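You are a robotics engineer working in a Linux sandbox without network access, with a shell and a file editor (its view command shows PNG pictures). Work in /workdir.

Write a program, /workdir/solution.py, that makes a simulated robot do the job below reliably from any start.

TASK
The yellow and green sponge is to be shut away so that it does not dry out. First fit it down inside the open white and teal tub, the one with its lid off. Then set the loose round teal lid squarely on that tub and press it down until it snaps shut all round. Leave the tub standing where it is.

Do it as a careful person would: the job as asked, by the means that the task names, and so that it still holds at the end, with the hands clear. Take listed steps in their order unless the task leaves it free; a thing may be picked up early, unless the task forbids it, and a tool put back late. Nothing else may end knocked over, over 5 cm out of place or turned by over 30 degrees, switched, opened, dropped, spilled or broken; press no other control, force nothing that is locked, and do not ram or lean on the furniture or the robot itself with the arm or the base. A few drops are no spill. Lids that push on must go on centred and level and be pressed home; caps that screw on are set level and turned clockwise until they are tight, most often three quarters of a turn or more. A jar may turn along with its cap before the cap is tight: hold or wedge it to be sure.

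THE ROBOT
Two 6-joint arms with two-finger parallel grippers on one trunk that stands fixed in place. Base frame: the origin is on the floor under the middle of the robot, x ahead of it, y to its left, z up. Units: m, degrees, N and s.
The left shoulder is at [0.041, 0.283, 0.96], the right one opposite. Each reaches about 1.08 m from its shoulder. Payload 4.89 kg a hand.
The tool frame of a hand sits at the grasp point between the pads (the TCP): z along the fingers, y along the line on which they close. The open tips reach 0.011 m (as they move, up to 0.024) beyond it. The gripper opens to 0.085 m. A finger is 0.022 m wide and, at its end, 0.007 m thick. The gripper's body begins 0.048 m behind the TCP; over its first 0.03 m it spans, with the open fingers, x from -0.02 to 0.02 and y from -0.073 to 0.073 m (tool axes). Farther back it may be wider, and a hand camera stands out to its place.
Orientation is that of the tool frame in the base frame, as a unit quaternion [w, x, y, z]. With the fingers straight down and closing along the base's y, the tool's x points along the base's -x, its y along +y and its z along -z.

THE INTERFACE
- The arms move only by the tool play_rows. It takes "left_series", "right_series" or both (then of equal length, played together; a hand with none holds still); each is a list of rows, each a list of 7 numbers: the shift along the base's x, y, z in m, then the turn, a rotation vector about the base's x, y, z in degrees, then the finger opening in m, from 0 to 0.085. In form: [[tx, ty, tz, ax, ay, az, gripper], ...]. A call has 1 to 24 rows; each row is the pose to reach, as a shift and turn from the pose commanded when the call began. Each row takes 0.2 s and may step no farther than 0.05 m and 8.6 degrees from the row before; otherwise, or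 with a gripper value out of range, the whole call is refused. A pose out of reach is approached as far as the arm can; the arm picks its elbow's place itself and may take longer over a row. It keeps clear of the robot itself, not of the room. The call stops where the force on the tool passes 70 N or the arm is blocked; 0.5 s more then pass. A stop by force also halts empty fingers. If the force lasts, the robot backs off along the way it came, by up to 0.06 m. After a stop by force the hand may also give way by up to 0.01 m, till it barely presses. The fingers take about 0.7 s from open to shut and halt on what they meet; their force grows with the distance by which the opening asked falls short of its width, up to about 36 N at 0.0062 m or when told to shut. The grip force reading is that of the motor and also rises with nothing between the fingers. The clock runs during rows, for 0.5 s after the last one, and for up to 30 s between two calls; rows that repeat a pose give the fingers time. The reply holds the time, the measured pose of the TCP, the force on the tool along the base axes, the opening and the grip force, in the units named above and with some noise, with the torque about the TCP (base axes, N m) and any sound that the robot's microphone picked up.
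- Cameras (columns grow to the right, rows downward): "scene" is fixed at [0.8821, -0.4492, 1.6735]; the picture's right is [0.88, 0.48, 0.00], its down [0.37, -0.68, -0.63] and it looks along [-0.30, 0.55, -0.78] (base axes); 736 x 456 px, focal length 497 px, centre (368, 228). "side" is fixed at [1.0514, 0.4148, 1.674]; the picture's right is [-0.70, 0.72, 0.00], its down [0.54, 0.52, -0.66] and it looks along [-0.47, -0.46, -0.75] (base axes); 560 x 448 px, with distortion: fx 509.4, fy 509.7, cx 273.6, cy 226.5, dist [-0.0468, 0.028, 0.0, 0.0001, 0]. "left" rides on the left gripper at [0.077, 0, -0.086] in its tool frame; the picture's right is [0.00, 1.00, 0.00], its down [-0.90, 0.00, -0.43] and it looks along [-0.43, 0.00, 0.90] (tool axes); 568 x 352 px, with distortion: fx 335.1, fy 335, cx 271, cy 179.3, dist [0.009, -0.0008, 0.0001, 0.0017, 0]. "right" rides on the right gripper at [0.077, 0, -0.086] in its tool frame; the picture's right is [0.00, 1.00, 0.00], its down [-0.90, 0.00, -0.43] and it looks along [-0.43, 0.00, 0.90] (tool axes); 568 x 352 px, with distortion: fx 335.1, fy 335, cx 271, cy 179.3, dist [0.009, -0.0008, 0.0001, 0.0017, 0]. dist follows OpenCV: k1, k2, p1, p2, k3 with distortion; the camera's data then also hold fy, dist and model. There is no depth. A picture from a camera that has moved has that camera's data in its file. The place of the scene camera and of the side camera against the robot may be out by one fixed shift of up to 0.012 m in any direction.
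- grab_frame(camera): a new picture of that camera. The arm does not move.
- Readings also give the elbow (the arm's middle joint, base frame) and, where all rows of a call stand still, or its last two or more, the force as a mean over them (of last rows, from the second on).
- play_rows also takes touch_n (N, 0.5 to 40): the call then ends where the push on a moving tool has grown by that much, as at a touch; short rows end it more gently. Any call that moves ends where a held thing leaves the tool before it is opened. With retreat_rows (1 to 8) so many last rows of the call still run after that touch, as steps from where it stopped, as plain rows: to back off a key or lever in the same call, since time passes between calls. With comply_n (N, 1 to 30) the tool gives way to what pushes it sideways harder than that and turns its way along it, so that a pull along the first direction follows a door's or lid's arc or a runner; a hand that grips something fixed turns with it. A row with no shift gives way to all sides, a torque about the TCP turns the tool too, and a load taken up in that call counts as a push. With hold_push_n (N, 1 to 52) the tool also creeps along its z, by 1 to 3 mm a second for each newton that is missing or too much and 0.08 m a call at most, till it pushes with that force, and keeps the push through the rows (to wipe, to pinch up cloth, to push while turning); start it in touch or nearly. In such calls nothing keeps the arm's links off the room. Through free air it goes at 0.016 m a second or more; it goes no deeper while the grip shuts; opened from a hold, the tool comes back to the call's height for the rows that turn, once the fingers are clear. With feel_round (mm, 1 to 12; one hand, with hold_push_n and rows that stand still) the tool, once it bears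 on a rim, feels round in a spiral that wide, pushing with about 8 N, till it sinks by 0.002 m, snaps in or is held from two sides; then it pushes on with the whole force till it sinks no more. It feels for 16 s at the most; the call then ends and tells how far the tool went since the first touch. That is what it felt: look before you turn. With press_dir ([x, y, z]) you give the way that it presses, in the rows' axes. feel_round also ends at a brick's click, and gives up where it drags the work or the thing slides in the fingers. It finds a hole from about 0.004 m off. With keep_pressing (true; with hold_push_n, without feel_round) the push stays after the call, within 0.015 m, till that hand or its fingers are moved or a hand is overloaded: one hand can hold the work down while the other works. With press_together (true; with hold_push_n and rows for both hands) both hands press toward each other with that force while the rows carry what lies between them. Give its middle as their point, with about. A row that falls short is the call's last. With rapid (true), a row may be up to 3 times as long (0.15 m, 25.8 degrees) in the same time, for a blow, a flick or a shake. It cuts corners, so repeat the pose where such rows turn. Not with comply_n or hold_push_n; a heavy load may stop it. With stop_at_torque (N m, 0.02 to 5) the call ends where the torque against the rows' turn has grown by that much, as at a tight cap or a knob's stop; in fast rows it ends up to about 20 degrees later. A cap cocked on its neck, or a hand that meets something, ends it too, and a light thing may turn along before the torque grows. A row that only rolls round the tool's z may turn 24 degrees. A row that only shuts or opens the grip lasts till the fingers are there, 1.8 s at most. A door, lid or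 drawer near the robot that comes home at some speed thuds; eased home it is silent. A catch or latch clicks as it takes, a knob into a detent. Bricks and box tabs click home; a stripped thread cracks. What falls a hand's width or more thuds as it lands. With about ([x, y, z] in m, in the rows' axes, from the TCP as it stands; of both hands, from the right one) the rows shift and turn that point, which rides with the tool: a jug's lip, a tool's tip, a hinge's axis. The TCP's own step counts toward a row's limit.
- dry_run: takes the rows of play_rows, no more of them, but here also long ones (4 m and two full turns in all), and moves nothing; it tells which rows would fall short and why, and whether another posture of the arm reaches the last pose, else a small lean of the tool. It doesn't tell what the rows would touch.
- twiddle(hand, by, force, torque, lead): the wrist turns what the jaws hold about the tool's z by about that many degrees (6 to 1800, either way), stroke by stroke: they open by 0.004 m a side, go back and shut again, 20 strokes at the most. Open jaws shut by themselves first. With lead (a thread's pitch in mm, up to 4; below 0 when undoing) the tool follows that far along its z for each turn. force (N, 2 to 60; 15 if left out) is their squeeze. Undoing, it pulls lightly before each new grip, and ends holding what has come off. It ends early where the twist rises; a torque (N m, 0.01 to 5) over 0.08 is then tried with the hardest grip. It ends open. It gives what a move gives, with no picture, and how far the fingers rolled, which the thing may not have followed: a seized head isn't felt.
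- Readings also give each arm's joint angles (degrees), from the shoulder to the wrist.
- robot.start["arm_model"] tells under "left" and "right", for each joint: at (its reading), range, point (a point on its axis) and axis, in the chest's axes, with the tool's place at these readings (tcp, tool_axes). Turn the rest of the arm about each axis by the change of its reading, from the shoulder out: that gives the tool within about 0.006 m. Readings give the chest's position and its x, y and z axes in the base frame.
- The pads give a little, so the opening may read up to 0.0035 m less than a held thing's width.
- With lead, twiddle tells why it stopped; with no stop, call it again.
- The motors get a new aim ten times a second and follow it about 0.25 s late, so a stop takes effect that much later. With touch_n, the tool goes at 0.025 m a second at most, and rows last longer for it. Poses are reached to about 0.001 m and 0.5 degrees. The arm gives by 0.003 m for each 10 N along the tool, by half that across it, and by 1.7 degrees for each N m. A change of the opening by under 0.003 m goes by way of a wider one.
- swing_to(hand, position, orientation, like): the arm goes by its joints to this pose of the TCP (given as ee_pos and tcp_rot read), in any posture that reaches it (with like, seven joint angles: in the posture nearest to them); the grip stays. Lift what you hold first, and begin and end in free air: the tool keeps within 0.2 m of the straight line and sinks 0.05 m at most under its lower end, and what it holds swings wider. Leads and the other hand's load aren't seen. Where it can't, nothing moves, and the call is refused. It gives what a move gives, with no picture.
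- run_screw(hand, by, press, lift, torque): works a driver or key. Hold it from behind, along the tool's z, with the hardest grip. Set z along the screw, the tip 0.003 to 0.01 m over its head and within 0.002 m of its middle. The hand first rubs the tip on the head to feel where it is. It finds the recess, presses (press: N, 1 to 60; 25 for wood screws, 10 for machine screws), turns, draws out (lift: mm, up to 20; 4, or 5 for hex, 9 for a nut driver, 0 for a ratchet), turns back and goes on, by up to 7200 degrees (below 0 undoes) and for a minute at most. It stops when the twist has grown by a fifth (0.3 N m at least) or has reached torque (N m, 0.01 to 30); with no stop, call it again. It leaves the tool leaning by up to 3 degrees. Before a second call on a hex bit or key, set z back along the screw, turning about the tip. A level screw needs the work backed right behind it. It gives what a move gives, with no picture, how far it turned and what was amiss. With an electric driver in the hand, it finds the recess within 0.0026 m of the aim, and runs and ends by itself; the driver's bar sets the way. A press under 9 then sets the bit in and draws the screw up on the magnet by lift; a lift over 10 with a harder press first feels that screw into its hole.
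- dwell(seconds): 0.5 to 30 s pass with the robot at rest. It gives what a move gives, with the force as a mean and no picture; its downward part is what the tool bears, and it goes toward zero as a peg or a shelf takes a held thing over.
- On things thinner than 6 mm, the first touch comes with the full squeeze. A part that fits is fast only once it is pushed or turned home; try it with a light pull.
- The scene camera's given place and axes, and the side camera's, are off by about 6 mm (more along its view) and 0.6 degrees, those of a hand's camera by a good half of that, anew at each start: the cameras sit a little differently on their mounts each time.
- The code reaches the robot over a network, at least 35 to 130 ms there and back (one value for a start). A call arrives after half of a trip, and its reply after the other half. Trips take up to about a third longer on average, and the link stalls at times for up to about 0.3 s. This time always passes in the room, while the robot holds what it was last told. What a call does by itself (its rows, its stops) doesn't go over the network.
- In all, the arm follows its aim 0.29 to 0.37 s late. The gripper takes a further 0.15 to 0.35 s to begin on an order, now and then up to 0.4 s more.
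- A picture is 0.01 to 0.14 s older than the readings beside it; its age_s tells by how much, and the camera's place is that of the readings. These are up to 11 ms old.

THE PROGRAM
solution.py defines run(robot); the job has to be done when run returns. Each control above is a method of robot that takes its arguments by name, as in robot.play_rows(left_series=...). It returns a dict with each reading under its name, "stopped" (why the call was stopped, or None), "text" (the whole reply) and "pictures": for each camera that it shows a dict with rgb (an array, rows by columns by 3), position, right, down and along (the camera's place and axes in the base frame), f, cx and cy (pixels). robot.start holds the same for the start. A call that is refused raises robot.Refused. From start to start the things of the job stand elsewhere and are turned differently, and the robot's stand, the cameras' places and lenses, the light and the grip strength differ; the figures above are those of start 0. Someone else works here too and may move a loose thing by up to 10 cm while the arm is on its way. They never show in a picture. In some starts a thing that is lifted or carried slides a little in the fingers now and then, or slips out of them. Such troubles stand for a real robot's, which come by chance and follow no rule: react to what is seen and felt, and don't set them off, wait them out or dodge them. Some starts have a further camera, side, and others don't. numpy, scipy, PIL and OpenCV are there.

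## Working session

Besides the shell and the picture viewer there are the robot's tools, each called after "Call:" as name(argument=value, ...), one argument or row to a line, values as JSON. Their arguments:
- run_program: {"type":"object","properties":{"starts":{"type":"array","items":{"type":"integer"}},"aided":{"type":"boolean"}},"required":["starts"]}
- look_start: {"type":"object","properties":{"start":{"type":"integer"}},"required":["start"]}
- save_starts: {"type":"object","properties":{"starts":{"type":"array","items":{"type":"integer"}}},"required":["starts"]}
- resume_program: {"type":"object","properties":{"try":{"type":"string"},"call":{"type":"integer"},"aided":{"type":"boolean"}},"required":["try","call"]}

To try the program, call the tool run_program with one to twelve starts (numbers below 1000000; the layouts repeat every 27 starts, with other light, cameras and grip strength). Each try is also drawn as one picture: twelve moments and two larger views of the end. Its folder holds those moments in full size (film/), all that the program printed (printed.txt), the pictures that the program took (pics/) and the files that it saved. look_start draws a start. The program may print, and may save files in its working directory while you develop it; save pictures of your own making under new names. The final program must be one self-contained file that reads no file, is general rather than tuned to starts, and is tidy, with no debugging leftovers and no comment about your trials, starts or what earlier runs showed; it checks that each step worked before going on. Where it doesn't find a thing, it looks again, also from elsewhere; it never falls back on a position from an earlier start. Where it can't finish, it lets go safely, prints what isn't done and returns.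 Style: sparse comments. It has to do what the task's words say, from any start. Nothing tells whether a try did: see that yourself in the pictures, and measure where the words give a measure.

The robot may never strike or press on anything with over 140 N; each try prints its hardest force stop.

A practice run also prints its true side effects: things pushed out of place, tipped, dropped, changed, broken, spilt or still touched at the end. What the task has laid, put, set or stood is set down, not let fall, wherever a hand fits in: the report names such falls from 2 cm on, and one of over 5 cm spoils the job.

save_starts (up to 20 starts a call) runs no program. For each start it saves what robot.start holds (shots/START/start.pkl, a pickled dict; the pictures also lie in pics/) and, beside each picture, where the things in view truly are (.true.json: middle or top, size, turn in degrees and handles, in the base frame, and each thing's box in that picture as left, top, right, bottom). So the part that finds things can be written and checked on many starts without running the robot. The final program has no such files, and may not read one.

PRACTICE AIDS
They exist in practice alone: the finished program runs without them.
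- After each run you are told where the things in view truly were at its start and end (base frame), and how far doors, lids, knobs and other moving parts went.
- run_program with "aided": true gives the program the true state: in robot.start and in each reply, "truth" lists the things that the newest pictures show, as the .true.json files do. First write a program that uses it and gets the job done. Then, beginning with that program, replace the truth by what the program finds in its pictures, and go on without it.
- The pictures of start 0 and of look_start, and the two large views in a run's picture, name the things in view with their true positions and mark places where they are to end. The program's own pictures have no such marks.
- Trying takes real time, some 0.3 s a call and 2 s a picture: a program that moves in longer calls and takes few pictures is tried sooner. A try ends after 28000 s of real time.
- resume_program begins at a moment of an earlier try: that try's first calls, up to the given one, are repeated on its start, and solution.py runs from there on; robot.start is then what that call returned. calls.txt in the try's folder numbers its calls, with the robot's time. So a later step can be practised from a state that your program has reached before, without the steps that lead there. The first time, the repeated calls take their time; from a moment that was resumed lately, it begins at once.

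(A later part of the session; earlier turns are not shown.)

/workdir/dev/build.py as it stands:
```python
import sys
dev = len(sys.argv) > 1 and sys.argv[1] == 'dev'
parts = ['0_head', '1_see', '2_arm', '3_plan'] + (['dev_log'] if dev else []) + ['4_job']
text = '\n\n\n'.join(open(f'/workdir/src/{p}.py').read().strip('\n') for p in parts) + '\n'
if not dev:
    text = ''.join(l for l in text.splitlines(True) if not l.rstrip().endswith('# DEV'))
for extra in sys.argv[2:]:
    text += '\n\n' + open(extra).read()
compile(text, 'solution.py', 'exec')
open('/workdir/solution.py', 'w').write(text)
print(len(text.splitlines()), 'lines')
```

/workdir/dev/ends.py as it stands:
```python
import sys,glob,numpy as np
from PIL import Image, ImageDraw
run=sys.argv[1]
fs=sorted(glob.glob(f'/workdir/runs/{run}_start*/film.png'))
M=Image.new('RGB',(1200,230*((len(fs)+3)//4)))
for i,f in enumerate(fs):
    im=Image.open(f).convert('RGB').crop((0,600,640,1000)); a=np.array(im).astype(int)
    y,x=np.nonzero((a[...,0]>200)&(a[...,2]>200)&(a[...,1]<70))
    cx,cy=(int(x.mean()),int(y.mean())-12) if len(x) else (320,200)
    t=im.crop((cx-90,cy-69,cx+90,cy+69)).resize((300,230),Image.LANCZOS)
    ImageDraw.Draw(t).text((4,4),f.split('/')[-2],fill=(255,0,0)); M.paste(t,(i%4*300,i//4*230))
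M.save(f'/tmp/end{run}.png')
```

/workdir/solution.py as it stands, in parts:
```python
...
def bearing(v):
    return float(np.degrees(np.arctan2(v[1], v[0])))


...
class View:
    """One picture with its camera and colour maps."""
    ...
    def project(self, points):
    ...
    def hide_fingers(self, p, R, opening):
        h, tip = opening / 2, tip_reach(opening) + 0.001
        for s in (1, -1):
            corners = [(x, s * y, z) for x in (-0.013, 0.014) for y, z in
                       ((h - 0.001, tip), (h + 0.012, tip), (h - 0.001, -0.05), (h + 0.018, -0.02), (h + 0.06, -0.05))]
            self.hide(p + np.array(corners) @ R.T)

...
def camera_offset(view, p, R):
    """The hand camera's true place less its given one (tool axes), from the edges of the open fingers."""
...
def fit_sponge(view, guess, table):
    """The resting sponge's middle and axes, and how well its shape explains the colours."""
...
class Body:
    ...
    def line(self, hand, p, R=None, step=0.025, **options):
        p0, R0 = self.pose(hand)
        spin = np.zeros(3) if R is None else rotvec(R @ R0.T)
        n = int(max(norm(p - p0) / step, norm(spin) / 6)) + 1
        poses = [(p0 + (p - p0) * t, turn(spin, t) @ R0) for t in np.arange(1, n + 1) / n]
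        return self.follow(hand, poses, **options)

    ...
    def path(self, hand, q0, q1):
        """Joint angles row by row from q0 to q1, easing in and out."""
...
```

View /tmp/end033.png

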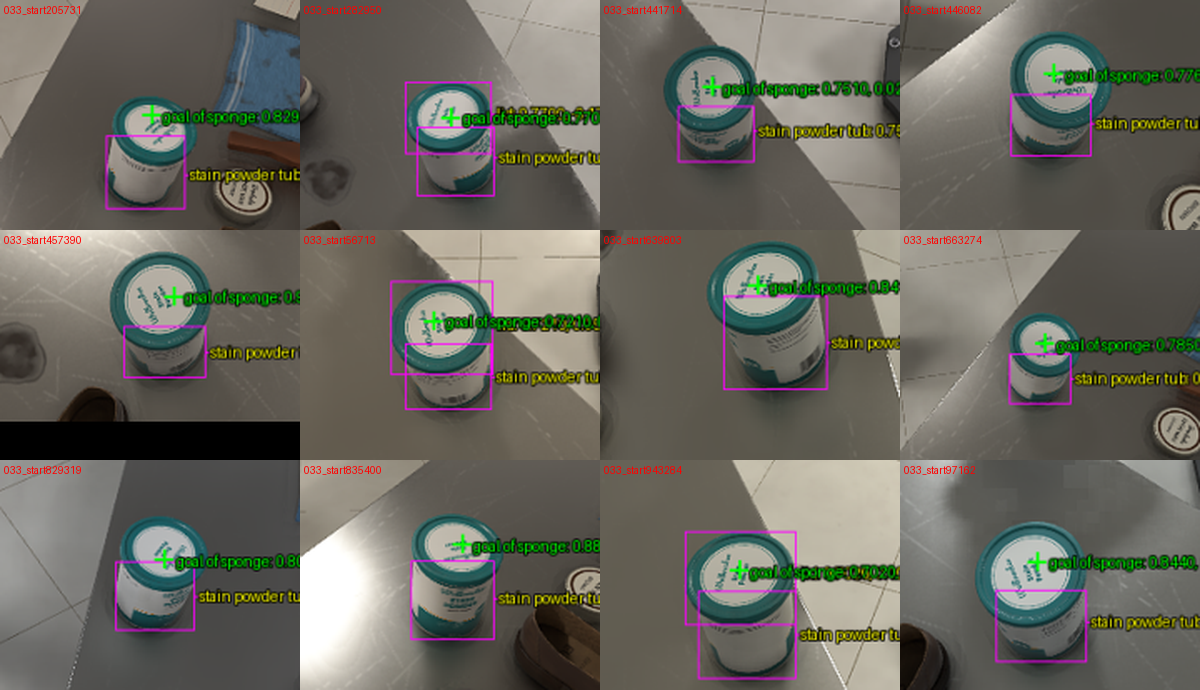

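View /tmp/held033.png

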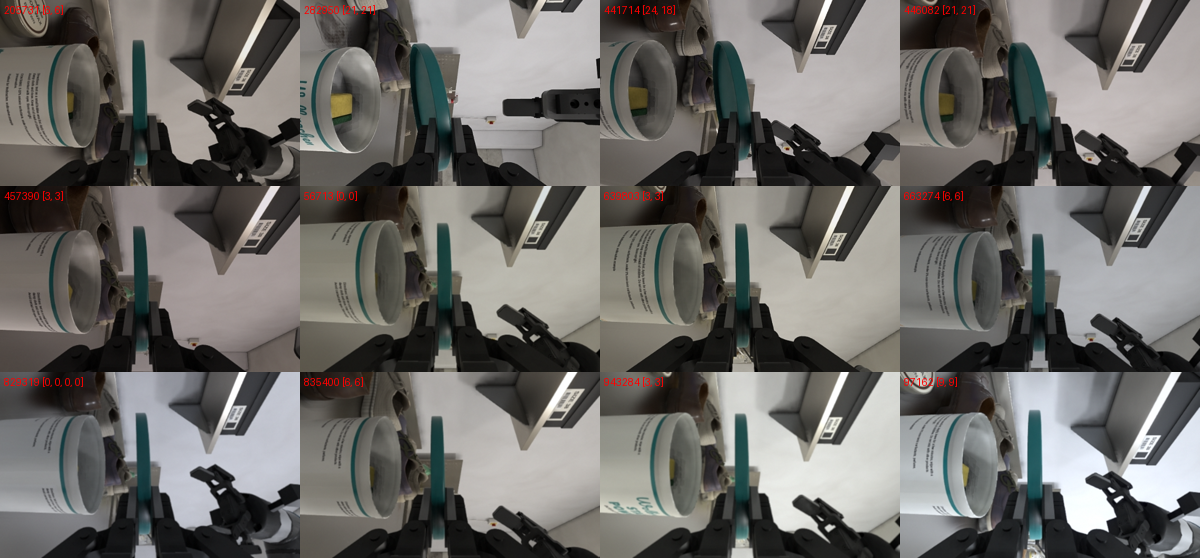

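Call:
run_program(
  starts=[679153,967568,185838,446580,28594,388883,727600,499939,327574,694505,287805,132698],
  aided=false,
)

```text
start 679153: the program ran to its end; ended at 257 s after 116 calls; force stops 0; side effects: none; picture: runs/034_start679153/film.png
truly, at the start (base frame, m): sponge middle [0.918, -0.225, 0.874]; stain powder tub middle [0.879, -0.059, 0.921], turned -55.0 degrees
truly, at the end (base frame, m): sponge middle [0.869, -0.059, 0.909]; stain powder tub middle [0.878, -0.06, 0.921], turned -54.0 degrees
truly, parts that move: top drawer slides from 0 (shut) to 440 (open) mm: 0 at the start, 0 to 0 on the way, 0 at the end; second drawer slides from 0 (shut) to 440 (open) mm: 0 at the start, 0 to 0 on the way, 0 at the end; right cupboard door turns from 0 (shut) to 95 (open) degrees: 0 at the start, 0 to 0 on the way, 0 at the end
The sponge is in the tub and the lid has snapped shut.

start 967568: the program ran to its end; ended at 261 s after 116 calls; force stops 0; side effects: none; picture: runs/034_start967568/film.png
truly, at the start (base frame, m): sponge middle [0.731, -0.208, 0.874]; stain powder tub middle [0.87, 0.009, 0.921], turned -143.0 degrees
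truly, at the end (base frame, m): sponge middle [0.863, -0.002, 0.909]; stain powder tub middle [0.869, 0.006, 0.921], turned -142.0 degrees
truly, parts that move: top drawer slides from 0 (shut) to 440 (open) mm: 0 at the start, 0 to 0 on the way, 0 at the end; second drawer slides from 0 (shut) to 440 (open) mm: 0 at the start, 0 to 0 on the way, 0 at the end; right cupboard door turns from 0 (shut) to 95 (open) degrees: 0 at the start, 0 to 0 on the way, 0 at the end
The sponge is in the tub and the lid has snapped shut.

start 185838: the program ran to its end; ended at 254 s after 116 calls; force stops 0; side effects: none; picture: runs/034_start185838/film.png
truly, at the start (base frame, m): sponge middle [0.8, -0.111, 0.874]; stain powder tub middle [0.79, 0.054, 0.921], turned 136.0 degrees
truly, at the end (base frame, m): sponge middle [0.782, 0.042, 0.909]; stain powder tub middle [0.79, 0.051, 0.921], turned 135.0 degrees
truly, parts that move: top drawer slides from 0 (shut) to 440 (open) mm: 0 at the start, 0 to 0 on the way, 0 at the end; right cupboard door turns from 0 (shut) to 95 (open) degrees: 0 at the start, 0 to 0 on the way, 0 at the end
The sponge is in the tub and the lid has snapped shut.

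start 446580: the program ran to its end; ended at 245 s after 115 calls; force stops 0; side effects: none; picture: runs/034_start446580/film.png
truly, at the start (base frame, m): sponge middle [0.868, -0.094, 0.874]; stain powder tub middle [0.735, 0.004, 0.921], turned 56.0 degrees
truly, at the end (base frame, m): sponge middle [0.727, -0.008, 0.909]; stain powder tub middle [0.733, 0.0, 0.921], turned 57.0 degrees
truly, parts that move: top drawer slides from 0 (shut) to 440 (open) mm: 0 at the start, 0 to 0 on the way, 0 at the end; second drawer slides from 0 (shut) to 440 (open) mm: 0 at the start, 0 to 0 on the way, 0 at the end; right cupboard door turns from 0 (shut) to 95 (open) degrees: 0 at the start, 0 to 0 on the way, 0 at the end
The sponge is in the tub and the lid has snapped shut.

start 28594: the program ran to its end; ended at 253 s after 115 calls; force stops 0; side effects: none; picture: runs/034_start28594/film.png
truly, at the start (base frame, m): sponge middle [0.896, -0.232, 0.874]; stain powder tub middle [0.863, -0.033, 0.921], turned -112.0 degrees
truly, at the end (base frame, m): sponge middle [0.852, -0.042, 0.909]; stain powder tub middle [0.861, -0.036, 0.921], turned -112.0 degrees
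truly, parts that move: top drawer slides from 0 (shut) to 440 (open) mm: 0 at the start, 0 to 0 on the way, 0 at the end; second drawer slides from 0 (shut) to 440 (open) mm: 0 at the start, 0 to 0 on the way, 0 at the end; right cupboard door turns from 0 (shut) to 95 (open) degrees: 0 at the start, 0 to 0 on the way, 0 at the end
The sponge is in the tub and the lid has snapped shut.

start 388883: the program ran to its end; ended at 273 s after 118 calls; force stops 0; side effects: none; picture: runs/034_start388883/film.png
truly, at the start (base frame, m): sponge middle [0.963, -0.112, 0.874]; stain powder tub middle [0.928, 0.112, 0.921], turned -8.0 degrees
truly, at the end (base frame, m): sponge middle [0.938, 0.115, 0.909]; stain powder tub middle [0.93, 0.111, 0.921], turned -9.0 degrees
truly, parts that move: top drawer slides from 0 (shut) to 440 (open) mm: 0 at the start, 0 to 0 on the way, 0 at the end; right cupboard door turns from 0 (shut) to 95 (open) degrees: 0 at the start, 0 to 0 on the way, 0 at the end
The sponge is in the tub and the lid has snapped shut.

start 727600: the program ran to its end; ended at 410 s after 171 calls; force stops 0; side effects: none; picture: runs/034_start727600/film.png
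truly, at the start (base frame, m): sponge middle [0.924, -0.208, 0.874]; stain powder tub middle [0.87, -0.04, 0.921], turned 2.0 degrees
truly, at the end (base frame, m): sponge middle [0.859, -0.045, 0.909]; stain powder tub middle [0.868, -0.042, 0.921], turned 3.0 degrees
truly, parts that move: top drawer slides from 0 (shut) to 440 (open) mm: 0 at the start, 0 to 0 on the way, 0 at the end; second drawer slides from 0 (shut) to 440 (open) mm: 0 at the start, 0 to 0 on the way, 0 at the end; right cupboard door turns from 0 (shut) to 95 (open) degrees: 0 at the start, 0 to 0 on the way, 0 at the end
The sponge is in the tub and the lid has snapped shut.

start 499939: the program ran to its end; ended at 262 s after 118 calls; force stops 0; side effects: none; picture: runs/034_start499939/film.png
truly, at the start (base frame, m): sponge middle [0.909, -0.138, 0.874]; stain powder tub middle [0.776, 0.083, 0.921], turned -43.0 degrees; lid middle [0.82, 0.25, 0.863], turned -90.0 degrees
truly, at the end (base frame, m): sponge middle [0.767, 0.072, 0.909]; stain powder tub middle [0.775, 0.08, 0.921], turned -44.0 degrees; lid middle [0.775, 0.08, 0.982], turned -115.0 degrees
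truly, parts that move: top drawer slides from 0 (shut) to 440 (open) mm: 0 at the start, 0 to 0 on the way, 0 at the end; right cupboard door turns from 0 (shut) to 95 (open) degrees: 0 at the start, 0 to 0 on the way, 0 at the end
The sponge is in the tub and the lid has snapped shut.

start 327574: the program ran to its end; ended at 249 s after 112 calls; force stops 0; side effects: none; picture: runs/034_start327574/film.png
truly, at the start (base frame, m): sponge middle [0.866, -0.474, 0.874]; stain powder tub middle [0.945, -0.091, 0.921], turned 27.0 degrees
truly, at the end (base frame, m): sponge middle [0.928, -0.093, 0.909]; stain powder tub middle [0.937, -0.091, 0.921], turned 27.0 degrees
truly, parts that move: top drawer slides from 0 (shut) to 440 (open) mm: 0 at the start, 0 to 0 on the way, 0 at the end; second drawer slides from 0 (shut) to 440 (open) mm: 0 at the start, 0 to 0 on the way, 0 at the end; right cupboard door turns from 0 (shut) to 95 (open) degrees: 0 at the start, 0 to 0 on the way, 0 at the end
The sponge is in the tub and the lid has snapped shut.

start 694505: the program ran to its end; ended at 288 s after 126 calls; force stops 0; side effects: none; picture: runs/034_start694505/film.png
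truly, at the start (base frame, m): sponge middle [0.913, -0.165, 0.874]; stain powder tub middle [0.841, 0.048, 0.921], turned 100.0 degrees
truly, at the end (base frame, m): sponge middle [0.833, 0.046, 0.91]; stain powder tub middle [0.839, 0.048, 0.921], turned 99.0 degrees
truly, parts that move: top drawer slides from 0 (shut) to 440 (open) mm: 0 at the start, 0 to 0 on the way, 0 at the end; right cupboard door turns from 0 (shut) to 95 (open) degrees: 0 at the start, 0 to 0 on the way, 0 at the end
The sponge is in the tub and the lid has snapped shut.

start 287805: the program ran to its end; ended at 251 s after 114 calls; force stops 0; side effects: none; picture: runs/034_start287805/film.png
truly, at the start (base frame, m): sponge middle [0.712, -0.135, 0.874]; stain powder tub middle [0.703, 0.108, 0.921], turned -77.0 degrees; lid middle [0.77, 0.25, 0.863], turned -90.0 degrees
truly, at the end (base frame, m): sponge middle [0.695, 0.099, 0.909]; stain powder tub middle [0.702, 0.103, 0.921], turned -80.0 degrees; lid middle [0.702, 0.103, 0.982], turned -116.0 degrees
truly, parts that move: top drawer slides from 0 (shut) to 440 (open) mm: 0 at the start, 0 to 0 on the way, 0 at the end; second drawer slides from 0 (shut) to 440 (open) mm: 0 at the start, 0 to 0 on the way, 0 at the end; right cupboard door turns from 0 (shut) to 95 (open) degrees: 0 at the start, 0 to 0 on the way, 0 at the end
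The sponge is in the tub and the lid has snapped shut.

start 132698: the program ran to its end; ended at 320 s after 153 calls; force stops 0; side effects: none; picture: runs/034_start132698/film.png
truly, at the start (base frame, m): sponge middle [0.905, -0.262, 0.874]; stain powder tub middle [0.889, -0.08, 0.921], turned 50.0 degrees
truly, at the end (base frame, m): sponge middle [0.879, -0.088, 0.909]; stain powder tub middle [0.887, -0.082, 0.921], turned 52.0 degrees
truly, parts that move: top drawer slides from 0 (shut) to 440 (open) mm: 0 at the start, 0 to 0 on the way, 0 at the end; second drawer slides from 0 (shut) to 440 (open) mm: 0 at the start, 0 to 0 on the way, 0 at the end; right cupboard door turns from 0 (shut) to 95 (open) degrees: 0 at the start, 0 to 0 on the way, 0 at the end
The sponge is in the tub and the lid has snapped shut.
```

```bash
cd /workdir && python3 dev/held.py 034; python3 dev/ends.py 034; cat > dev/pics.py <<'E'
import sys,glob
from PIL import Image, ImageDraw
d=sys.argv[1]
fs=[f for f in sorted(glob.glob(f'/workdir/runs/{d}/pics/*.png'))][8:]
M=Image.new('RGB',(1280,159*((len(fs)+4)//5)))
for i,f in enumerate(fs):
    t=Image.open(f).convert('RGB').resize((256,159)); ImageDraw.Draw(t).text((4,4),f.split('/')[-1],fill=(255,0,0)); M.paste(t,(i%5*256,i//5*159))
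M.save(f'/tmp/{d}.png')
E
python3 dev/pics.py 034_start727600; python3 dev/pics.py 034_start132698
```

```text
034_start132698 pictures 32 droops [9, 9]
034_start185838 pictures 24 droops [3, 3]
034_start28594 pictures 24 droops [0, 0]
034_start287805 pictures 24 droops [0, 0]
034_start327574 pictures 24 droops [9, 9]
034_start388883 pictures 24 droops [0, 0]
034_start446580 pictures 24 droops [3, 3]
034_start499939 pictures 24 droops [15, 15]
034_start679153 pictures 24 droops [3, 6]
034_start694505 pictures 24 droops [3, 3]
034_start727600 pictures 29 droops [9, 9]
034_start967568 pictures 24 droops [6, 6]
```

View /tmp/end034.png

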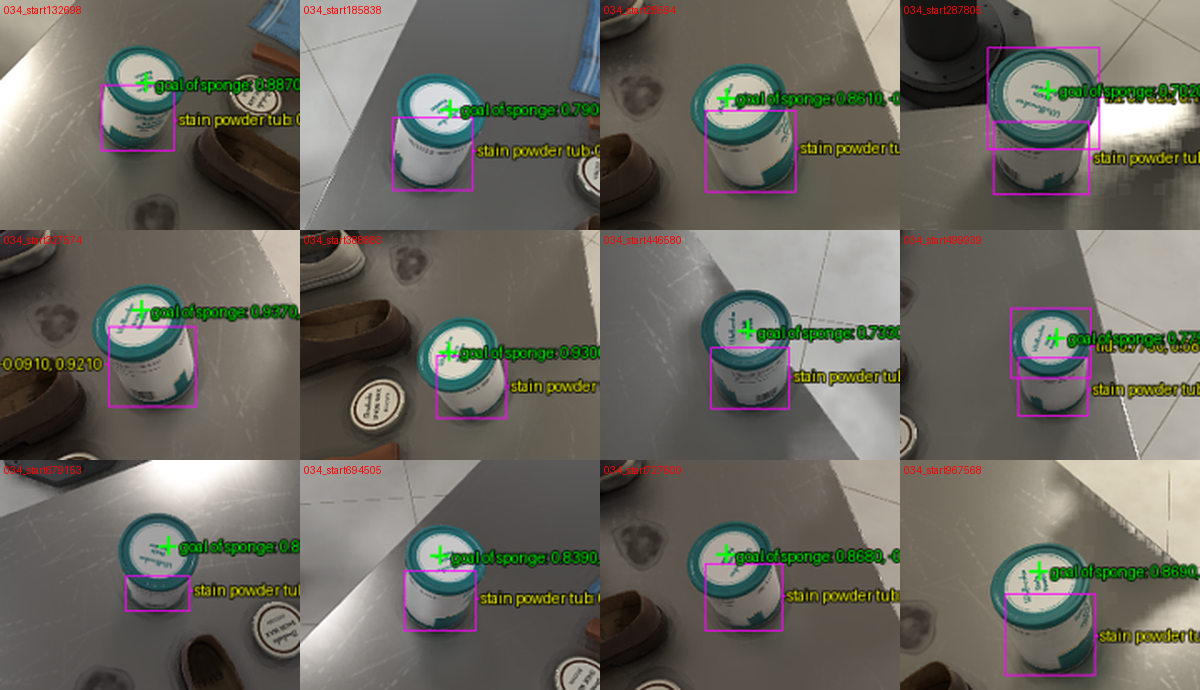

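View /tmp/034_start727600.png

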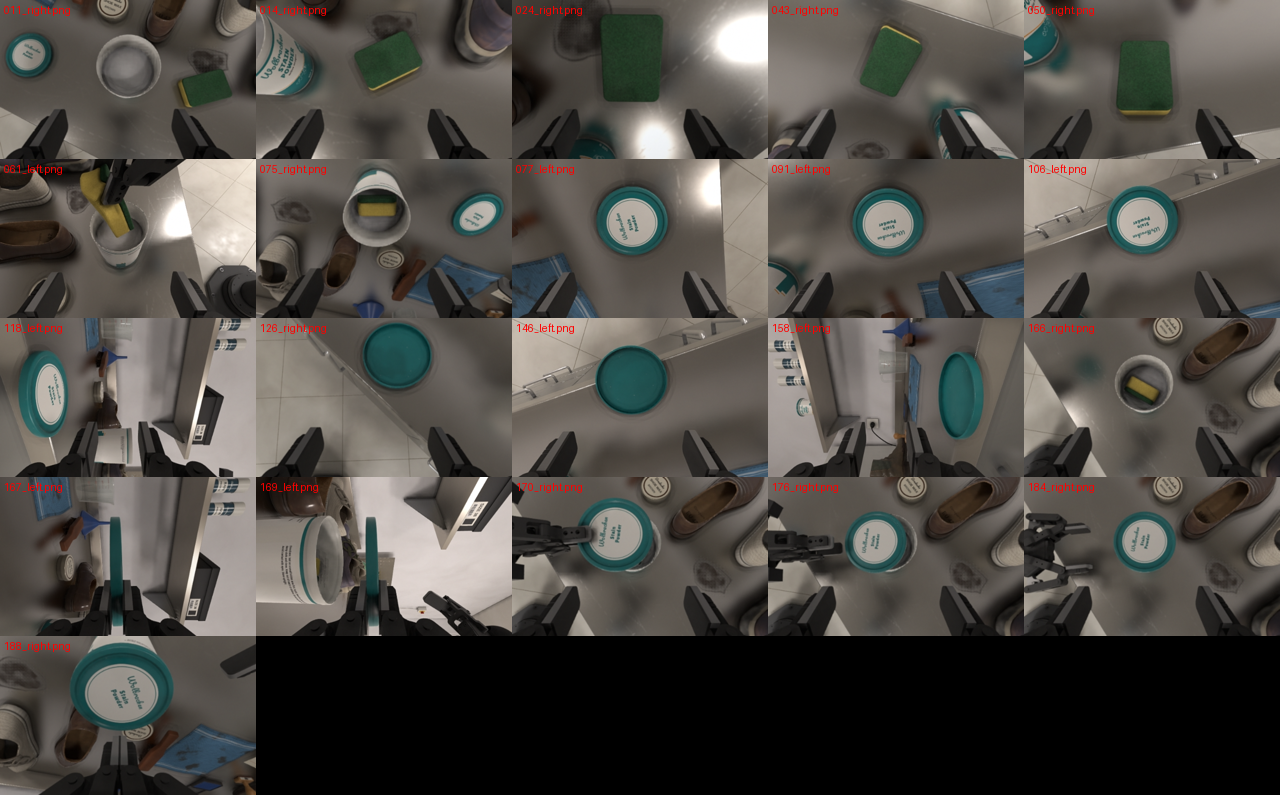

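View /tmp/034_start132698.png

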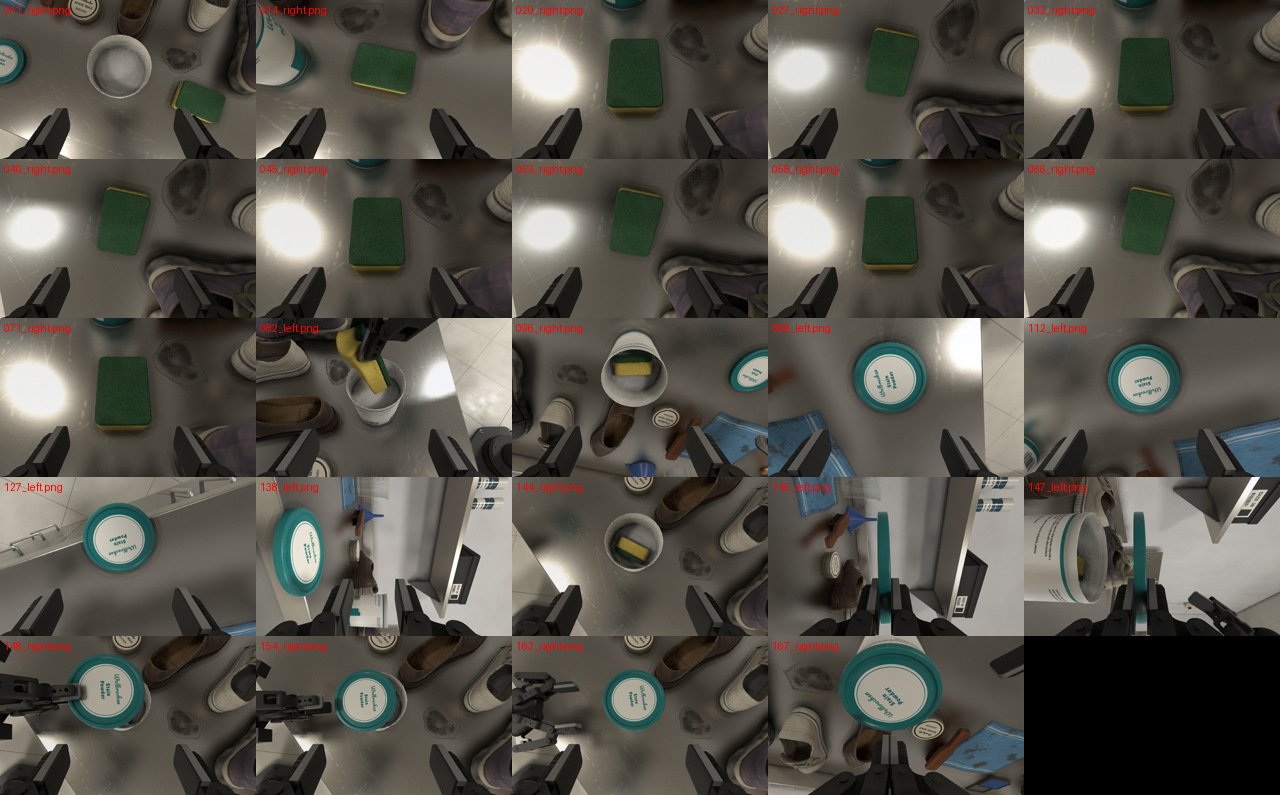

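```bash
cd /workdir && sed -n 8,72p runs/034_start132698/calls.txt | paste - - - - | cut -c1-200; cat > /tmp/sp.py <<'E'
import sys,glob,json,numpy as np
sys.path.insert(0,'/workdir')
import solution as S
from PIL import Image
np.set_printoptions(precision=4,suppress=True)
cam=np.array([[0,1,0],[-0.903,0,-0.43],[-0.43,0,0.903]])
d='/workdir/runs/034_start132698/pics/'
def load(n):
    j=json.load(open(d+n+'.json')); j['rgb']=np.array(Image.open(d+n+'.png').convert('RGB'))
    A=np.array([j[k] for k in('right','down','along')]); R=A.T@cam
    return S.View(j),np.array(j['position'])-R@S.CAMERA_AT,R
v,p,R=load('000_right'); off=S.camera_offset(v,p,R); print(off)
for n in '014 020 027 032 040 045 053 058 066 071'.split():
    v,p,R=load(n+'_right'); v.position+=R@off[0]; v.hide_fingers(p,R,0.085)
    c,f,m=S.fit_sponge(v,np.array([0.905,-0.262,0.874]),0.858)
    print(n,'tcp',p,'z',R[:,2],c,round(S.bearing(f[:,0]),1),f[2],round(m,3))
E
python3 /tmp/sp.py
```

```text
8 18.4 s play_rows	9 18.5 s grab_frame	10 22.0 s play_rows	11 22.1 s grab_frame
12 27.4 s play_rows	13 31.8 s play_rows	14 33.3 s play_rows	15 33.4 s grab_frame
16 35.2 s play_rows	17 36.9 s play_rows	18 38.9 s play_rows	19 40.1 s play_rows
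20 43.3 s play_rows	21 43.4 s grab_frame	22 45.4 s play_rows	23 48.1 s play_rows
24 49.7 s play_rows	25 49.8 s grab_frame	26 51.6 s play_rows	27 53.7 s play_rows
28 55.9 s play_rows	29 57.2 s play_rows	30 60.5 s play_rows	31 60.6 s grab_frame
32 62.6 s play_rows	33 65.4 s play_rows	34 66.9 s play_rows	35 67.0 s grab_frame
36 68.8 s play_rows	37 71.1 s play_rows	38 73.3 s play_rows	39 74.6 s play_rows
40 77.7 s play_rows	41 77.8 s grab_frame	42 79.8 s play_rows	43 82.5 s play_rows
44 84.1 s play_rows	45 84.2 s grab_frame	46 86.0 s play_rows	47 88.4 s play_rows
48 90.7 s play_rows	49 92.0 s play_rows	50 95.2 s play_rows	51 95.2 s grab_frame
52 97.2 s play_rows	53 99.9 s play_rows	54 101.5 s play_rows	55 101.6 s grab_frame
56 103.4 s play_rows	57 106.0 s play_rows	58 109.0 s play_rows	59 110.9 s play_rows
60 114.0 s play_rows	61 119.5 s play_rows	62 121.7 s play_rows	63 121.8 s grab_frame
64 127.5 s play_rows	65 128.4 s play_rows	66 131.4 s play_rows	67 133.2 s play_rows
68 135.5 s play_rows	69 137.5 s play_rows	70 139.3 s play_rows	71 141.4 s play_rows
72 143.2 s play_rows			
(array([ 0.001 ,  0.0004, -0.0002]), 0.8604388236999512)
014 tcp [ 0.8284 -0.2689  1.0016] z [ 0.5598  0.1182 -0.8203] [ 0.9044 -0.2625  0.8735] 89.3 [0. 0. 1.] 0.925
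020 tcp [ 0.902  -0.3382  0.9356] z [ 0.0157  0.7681 -0.6403] [ 0.9044 -0.262   0.8735] 88.7 [0. 0. 1.] 0.932
027 tcp [ 0.9037 -0.2647  1.0112] z [ 0.0061  0.0012 -1.0001] [ 0.9043 -0.2639  0.8735] 89.4 [0. 0. 1.] 0.936
032 tcp [ 0.9038 -0.3408  0.938 ] z [ 0.0137  0.7635 -0.646 ] [ 0.9044 -0.2624  0.8735] 88.9 [0. 0. 1.] 0.936
040 tcp [ 0.9052 -0.2637  1.0133] z [-0.0028 -0.0004 -1.0002] [ 0.9043 -0.2637  0.8735] 89.4 [0. 0. 1.] 0.934
045 tcp [ 0.9048 -0.3394  0.9372] z [ 0.0079  0.7654 -0.6437] [ 0.9047 -0.2622  0.8735] 89.2 [0. 0. 1.] 0.933
053 tcp [ 0.9039 -0.2638  1.0108] z [-0.0007  0.0011 -1.0002] [ 0.904  -0.2641  0.8735] 88.8 [0. 0. 1.] 0.936
058 tcp [ 0.9034 -0.3408  0.9364] z [ 0.0119  0.7656 -0.6434] [ 0.9044 -0.2623  0.8735] 89.2 [0. 0. 1.] 0.935
066 tcp [ 0.9048 -0.2645  1.0139] z [-0.0026  0.001  -1.0001] [ 0.9041 -0.2643  0.8735] 89.1 [0. 0. 1.] 0.933
071 tcp [ 0.9018 -0.3382  0.9368] z [ 0.0151  0.7632 -0.6462] [ 0.9044 -0.2621  0.8735] 89.2 [0. 0. 1.] 0.93
```

View /workdir/runs/034_start132698/film.png

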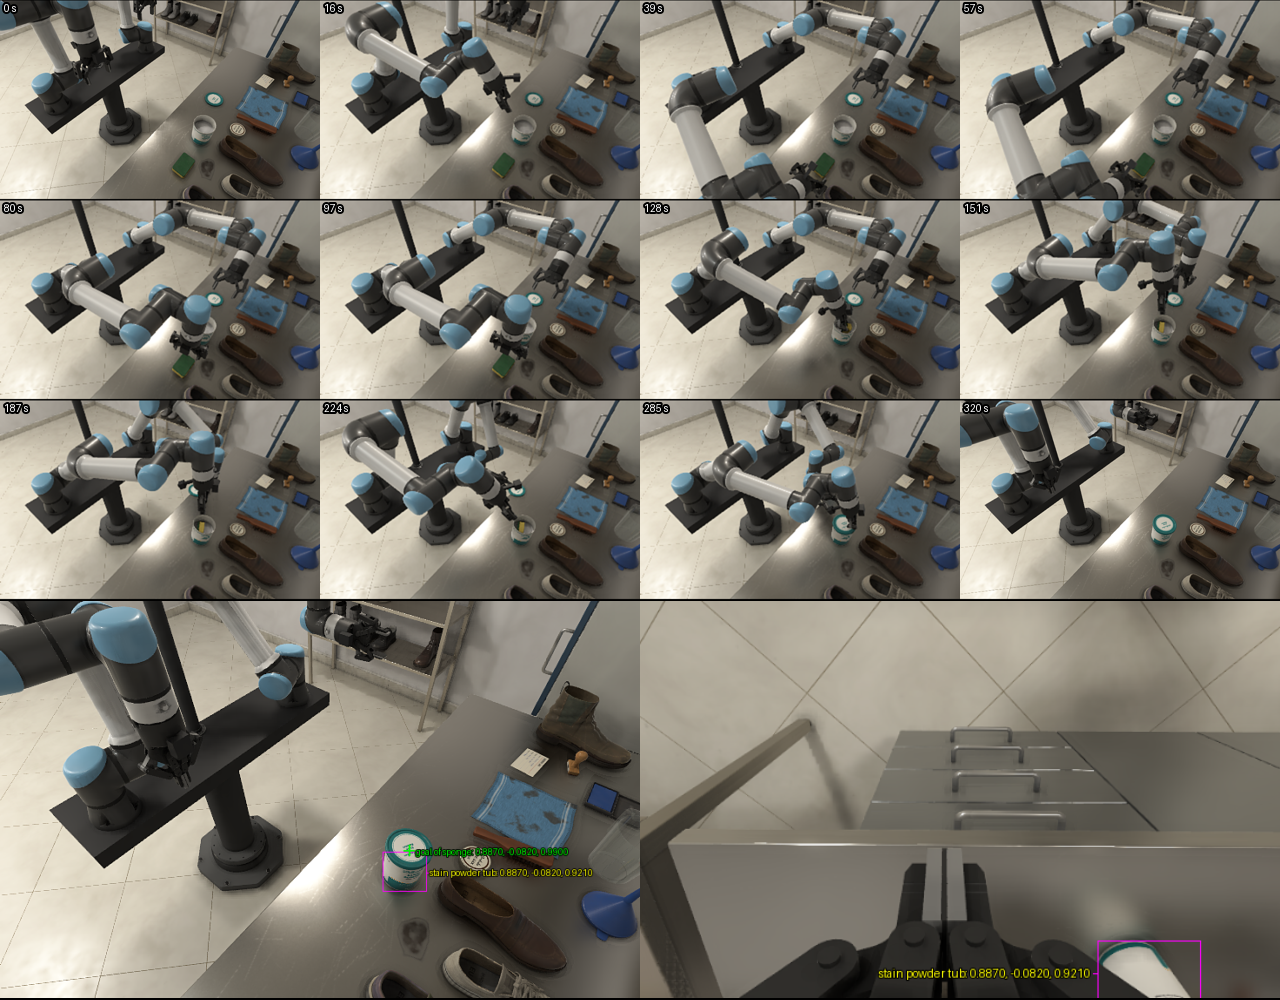

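```bash
cd /workdir && cp solution.py dev/final_v1.py && python3 dev/build.py dev && cat dev/resume_head.py | head -40; cat src/dev_log.py
```

```text
1537 lines

def resumed(robot, start):
    import pickle
    first = pickle.load(open(f'/workdir/shots/{start}/start.pkl', 'rb'))
    now = robot.start
    robot.start = first
    job = Job(robot)
    job.body.reply = now
    for h in HANDS: job.body.opening[h] = min(OPEN, round(job.body.width(h), 3))
    return job

np.set_printoptions(precision=4, suppress=True, linewidth=200)

CALLS = [0]


def NOTE(*a):
    with open('log.txt', 'a') as f:
        print(*a, file=f)


def LOG(b, hand, n, options):
    CALLS[0] += 1
    if n is None:
        return NOTE('  #%d look' % CALLS[0], hand)
    r = b.reply
    extra = [l.replace('the force on the tool changed by as much as was asked', 'TOUCH').split('; the commanded')[0][:150] for l in r['text'].split('\n') if not l.startswith(('left', 'right', 'chest', 'time'))]
    tr = ' '.join('%s%s%s' % (t['name'][-6:], t['centre'], t.get('tilt') or '') for t in r.get('truth', []) if t['name'] in ('sponge', 'lid', 'stain powder tub'))
    for h in HANDS:
        if getattr(b, 'load', {}).get(h):
            t = TRUE(r, 'sponge' if len(b.load[h]) == 2 else 'lid')
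            if t:
                p, R = b.pose(h)
                tr += ' INHAND %s' % np.round(R.T @ (np.array(t['centre']) - p) * 1000).astype(int)
    NOTE('  #%d' % CALLS[0], r['time_s'], hand[0], n, options or '', r[hand + '_ee_pos'], 'F', r[hand + '_contact_force'], 'w', r[hand + '_gripper_width'], r[hand + '_grip_force'], extra or '', tr)


def TRUE(r, name):
    for t in r.get('truth', []):
        if t['name'] == name:
            return t
```

Call:
run_program(
  starts=[132698],
  aided=false,
)

```text
start 132698: the program ran to its end; ended at 301 s after 143 calls; force stops 0; side effects: none; picture: runs/035_start132698/film.png
truly, at the start (base frame, m): sponge middle [0.905, -0.262, 0.874]; stain powder tub middle [0.889, -0.08, 0.921], turned 50.0 degrees
truly, at the end (base frame, m): sponge middle [0.881, -0.089, 0.909]; stain powder tub middle [0.89, -0.084, 0.921], turned 50.0 degrees
truly, parts that move: top drawer slides from 0 (shut) to 440 (open) mm: 0 at the start, 0 to 0 on the way, 0 at the end; second drawer slides from 0 (shut) to 440 (open) mm: 0 at the start, 0 to 0 on the way, 0 at the end; right cupboard door turns from 0 (shut) to 95 (open) degrees: 0 at the start, 0 to 0 on the way, 0 at the end
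The sponge is in the tub and the lid has snapped shut.
```

```bash
cd /workdir && sed -n 1,90p runs/035_start132698/log.txt | cut -c1-230; ls runs/035_start132698/pics | grep png | tr '\n' ' '
```

```text
  #1 3.5 l 12  [0.6009, 0.2205, 1.2479] F [0.1, 0.8, 0.2] w 0.0852 0.1  
  #2 5.8 r 8  [0.6014, -0.2192, 1.2474] F [-0.3, 0.3, -0.3] w 0.0854 0.1  
  #3 look scene
  #4 look side
  #5 look left
  #6 look right
  #7 15.2 r 24  [0.8041, -0.1224, 1.1124] F [0.2, 0.2, 0.8] w 0.0854 0.0  
  #8 17.4 r 7  [0.8164, -0.114, 1.1012] F [1.0, -0.2, 0.5] w 0.0854 0.1  
  #9 look right
  rim [ 0.8872 -0.0809  0.9815] 0.9444444444444444
map 3.4750618934631348 0.8565421155425887 [0.685  0.201  0.8565] [1. 0. 0.] [ 0.8872 -0.0809  0.9815] [ 0.909  -0.252   0.8875] [0.825  0.201  0.8613] {'left': (array([0.0001, 0.0037, 0.0059]), 0.7981241345405579), 'right': (array
  #10 21.0 r 9  [0.8282, -0.2683, 1.0028] F [-0.2, -0.2, 0.4] w 0.0854 0.1  
  #11 look right
  sponge [ 0.9041 -0.2629  0.872 ] 88.90967207636916 [0. 0. 1.] 0.9327925443649292
plan ('right', np.float64(16.89994110856443), 50.0) 24.99999999999999 False
  #12 26.4 l 21  [0.8894, 0.0436, 1.0995] F [-0.5, 0.0, -0.1] w 0.0852 0.1  
  #13 30.8 r 18  [0.9018, -0.3355, 0.9632] F [-0.2, -0.2, -0.3] w 0.0854 0.0  
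  #14 32.3 r 4  [0.903, -0.3373, 0.9368] F [-0.4, -0.1, 0.6] w 0.0854 0.1  
  #15 look right
  sponge [ 0.9045 -0.2629  0.872 ] 89.33832751840806 [0. 0. 1.] 0.9432132244110107
  #16 34.2 r 5  [0.9038, -0.3317, 0.9093] F [0.5, -0.2, -0.2] w 0.0854 0.0  
  #17 35.9 r 9 {'touch_n': 5} [0.9032, -0.3199, 0.8988] F [0.2, -0.7, 0.6] w 0.0854 0.1 ['stopped in row 5 (right hand): TOUCH'] 
  #18 37.8 r 6  [0.9033, -0.3383, 0.9387] F [1.6, -0.4, -0.4] w 0.0854 0.1  
  #19 39.1 r 2  [0.9033, -0.3368, 0.9614] F [-0.3, 0.6, -0.5] w 0.0854 0.0  
  #20 42.2 r 12  [0.9036, -0.2638, 1.0116] F [0.3, 0.1, 0.6] w 0.0854 0.0  
  #21 look right
  sponge [ 0.9048 -0.2646  0.872 ] 89.36957618644875 [0. 0. 1.] 0.9503157734870911
plan ('right', np.float64(17.057615256376735), 50.0) 24.99999999999999 False
  #22 44.2 l 4  [0.8892, 0.0438, 1.0985] F [-0.1, 0.1, -1.0] w 0.0852 0.1  
  #23 47.0 r 10  [0.9034, -0.34, 0.9629] F [0.2, 0.4, 0.3] w 0.0854 0.0  
  #24 48.5 r 4  [0.9049, -0.3398, 0.9382] F [0.0, 0.3, -0.4] w 0.0854 0.1  
  #25 look right
  sponge [ 0.9047 -0.2626  0.872 ] 89.1175220510196 [0. 0. 1.] 0.9367138743400574
  #26 50.4 r 5  [0.9035, -0.3306, 0.9074] F [0.0, 0.4, 0.9] w 0.0854 0.1  
  #27 52.5 r 9 {'touch_n': 5} [0.9048, -0.3124, 0.8928] F [-0.7, -0.4, 0.7] w 0.0854 0.1 ['stopped in row 8 (right hand): TOUCH'] 
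  #28 54.7 r 7  [0.9051, -0.3409, 0.9369] F [-0.6, 0.0, 0.0] w 0.0854 0.0  
  #29 56.2 r 2  [0.9039, -0.3393, 0.9621] F [0.3, -0.2, 0.2] w 0.0854 0.1  
  #30 59.4 r 12  [0.9054, -0.264, 1.0141] F [0.5, 0.6, 0.4] w 0.0854 0.1  
  #31 look right
  sponge [ 0.9047 -0.2645  0.872 ] 89.46477796838812 [0. 0. 1.] 0.9463455080986023
plan ('right', np.float64(17.090162777247553), 50.0) 24.99999999999999 False
  #32 61.4 l 4  [0.8887, 0.0446, 1.0973] F [0.0, 0.0, -0.3] w 0.0852 0.0  
  #33 64.4 r 10  [0.9021, -0.3393, 0.9607] F [0.0, -0.4, -0.2] w 0.0854 0.1  
  #34 66.2 r 4  [0.905, -0.3383, 0.9369] F [0.8, -0.5, -0.5] w 0.0854 0.1  
  #35 look right
  sponge [ 0.9046 -0.2621  0.872 ] 89.34105443234333 [0. 0. 1.] 0.9436977505683899
  #36 68.1 r 5  [0.9041, -0.3328, 0.9088] F [-0.1, -0.5, -0.3] w 0.0854 0.1  
  #37 70.4 r 9 {'touch_n': 5} [0.9054, -0.3113, 0.8899] F [0.7, -0.4, -1.2] w 0.0854 0.1 ['stopped in row 8 (right hand): TOUCH'] 
  #38 72.5 r 7  [0.9041, -0.3384, 0.9372] F [-0.5, 0.5, -0.2] w 0.0854 0.1  
  #39 73.8 r 2  [0.9028, -0.3385, 0.964] F [-0.3, -0.6, -0.3] w 0.0854 0.0  
  #40 77.0 r 12  [0.9049, -0.2625, 1.0115] F [-0.1, 0.1, -0.1] w 0.0854 0.1  
  #41 look right
  sponge [ 0.9047 -0.2648  0.872 ] 89.12921345917563 [0. 0. 1.] 0.9461108446121216
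plan ('right', np.float64(16.975288049568945), 50.0) 24.99999999999999 False
  #42 78.9 l 4  [0.8898, 0.0449, 1.097] F [0.4, -0.4, 0.0] w 0.0852 0.1  
  #43 81.7 r 10  [0.9027, -0.3405, 0.9637] F [-0.2, -0.9, 0.0] w 0.0854 0.1  
  #44 83.3 r 4  [0.9038, -0.3397, 0.9372] F [-0.1, -0.5, -0.6] w 0.0854 0.0  
  #45 look right
  sponge [ 0.9045 -0.2624  0.872 ] 89.2182114676403 [0. 0. 1.] 0.9461701512336731
  #46 85.2 r 5  [0.9033, -0.3314, 0.9098] F [0.0, -0.5, 0.4] w 0.0854 0.0  
  #47 87.7 r 9 {'touch_n': 5} [0.9057, -0.3061, 0.8814] F [-0.1, 0.1, 0.5] w 0.0854 0.1  
  #48 90.7 r 5  [0.9056, -0.3068, 0.8821] F [0.2, -0.7, 2.0] w 0.0325 7.4  
  #49 92.6 r 6  [0.9051, -0.3054, 0.9225] F [-0.8, 0.0, -0.4] w 0.0321 6.9  
  #50 95.7 r 11  [0.8455, -0.3115, 1.2011] F [-0.1, -0.6, -0.3] w 0.0321 6.4  
  #51 101.2 r 24  [0.8688, -0.0893, 1.2016] F [0.2, -0.2, -0.6] w 0.0321 6.2  
  #52 103.5 r 7  [0.8963, -0.0765, 1.0926] F [0.3, 0.0, -0.5] w 0.0321 7.0  
  #53 look left
  rim [ 0.8907 -0.0798  0.9815] 0.75
  #54 109.4 r 24 {'touch_n': 4} [0.8927, -0.0806, 0.976] F [-0.3, -0.6, 0.1] w 0.0321 7.1  
  #55 110.3 r 1 {'touch_n': 4} [0.8926, -0.0806, 0.9759] F [-0.6, 0.8, 0.4] w 0.0321 6.1  
  #56 112.7 r 6  [0.8927, -0.0807, 0.9757] F [0.2, 0.5, -0.6] w 0.0681 0.1  
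  #57 114.4 r 5  [0.8877, -0.0814, 0.9861] F [-0.5, -0.5, 0.1] w 0.0681 0.1  
  #58 117.0 r 6  [0.8884, -0.081, 0.9857] F [0.8, 1.0, -1.0] w 0.0772 0.1  
  #59 118.7 r 5  [0.8837, -0.0833, 0.9957] F [-0.5, -0.8, 0.3] w 0.0772 0.0  
  #60 120.7 r 6  [0.8844, -0.0827, 1.0269] F [-0.4, -0.2, 0.2] w 0.0772 0.1  
  #61 122.8 r 7  [0.8966, -0.0782, 1.0935] F [-0.2, 0.9, 0.1] w 0.0772 0.0  
  #62 124.7 r 3  [0.8967, -0.0783, 1.0935] F [0.4, -0.1, -0.5] w 0.0853 0.0  
  #63 126.7 r 6  [0.8665, -0.0892, 1.1197] F [0.1, -0.5, 0.1] w 0.0853 0.1  
  #64 look right
  rim [ 0.8882 -0.0812  0.9818] 0.9722222222222222
mouth 0.001682 0.0
  #65 130.1 l 12  [0.8257, 0.2028, 1.0028] F [0.0, 0.6, -0.1] w 0.0852 0.0  
  #66 look left
  lid [0.8211 0.1992 0.8619] [-0.3377 -1.0863] 0.9583333333333334 1.0
  #67 132.3 l 3  [0.8257, 0.2028, 1.0027] F [-0.8, 1.2, 0.1] w 0.0503 0.0  
  #68 135.8 l 14  [0.6459, 0.1977, 0.9621] F [-0.2, 0.7, 0.0] w 0.0503 0.0  
  #69 137.6 l 5  [0.6459, 0.1989, 0.9042] F [1.0, 0.4, 0.2] w 0.0503 0.1  
  #70 140.2 l 9 {'touch_n': 3} [0.6432, 0.2, 0.8679] F [0.0, 0.2, 0.1] w 0.0503 0.2  
  #71 142.5 l 22 {'touch_n': 3} [0.6691, 0.1986, 0.8681] F [-0.1, -0.1, 0.0] w 0.0503 0.2 ['stopped in row 9 (left hand): TOUCH'] 
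  #72 143.9 l 3  [0.6607, 0.199, 0.8672] F [-1.0, -0.2, -0.3] w 0.0503 0.1  
000_left.png 000_right.png 000_scene.png 000_side.png 004_scene.png 005_side.png 006_left.png 007_right.png 011_right.png 014_right.png 020_right.png 027_right.png 032_right.png 040_right.png 045_right.png 053_right.png 058_right.png 069_left.png 083_right.png 085_left.png 099_left.png 114_left.png 126_left.png 132_right.png 133_left.png 135_left.png 136_right.png 142_right.png 150_right.png 155_right.png 
```

```bash
cd /workdir && cat > /tmp/sh.py <<'E'
import sys,glob,json,numpy as np,cv2
sys.path.insert(0,'/workdir')
import solution as S
from PIL import Image
d='/workdir/runs/034_start132698/'
a=Image.open(d+'film/00_0s.png').convert('RGB'); b=Image.open(sorted(glob.glob(d+'film/11_*'))[0]).convert('RGB'); print(a.size)
cam=np.array([[0,1,0],[-0.903,0,-0.43],[-0.43,0,0.903]])
def top(n,z=0.92):
    j=json.load(open(d+'pics/'+n+'.json')); rgb=np.array(Image.open(d+'pics/'+n+'.png').convert('RGB')); j['rgb']=rgb
    v=S.View(j); x,y=np.meshgrid(np.arange(1.1,0.8,-0.00075),np.arange(-0.18,-0.48,-0.00075),indexing='ij')
    uv=v.project(np.stack([x,y,0*x+z],-1)).astype(np.float32)
    im=cv2.remap(rgb,uv,None,cv2.INTER_LINEAR); im=(255*(im/255.)**0.6).astype(np.uint8)
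    for k in np.arange(0.85,1.1,0.05): cv2.line(im,(0,int((1.1-k)/0.00075)),(400,int((1.1-k)/0.00075)),(255,255,0),1); cv2.putText(im,'%.2f'%k,(2,int((1.1-k)/0.00075)-2),0,0.4,(255,255,0))
    for k in np.arange(-0.45,-0.19,0.05): cv2.line(im,(int((-0.18-k)/0.00075),0),(int((-0.18-k)/0.00075),400),(255,255,0),1); cv2.putText(im,'%.2f'%k,(int((-0.18-k)/0.00075)+2,12),0,0.4,(255,255,0))
    return im[:400,:400]
M=np.hstack([top('014_right'),top('027_right'),top('066_right')])
Image.fromarray(M).save('/tmp/sh.png')
E
python3 /tmp/sh.py
```

```text
(640, 400)
```

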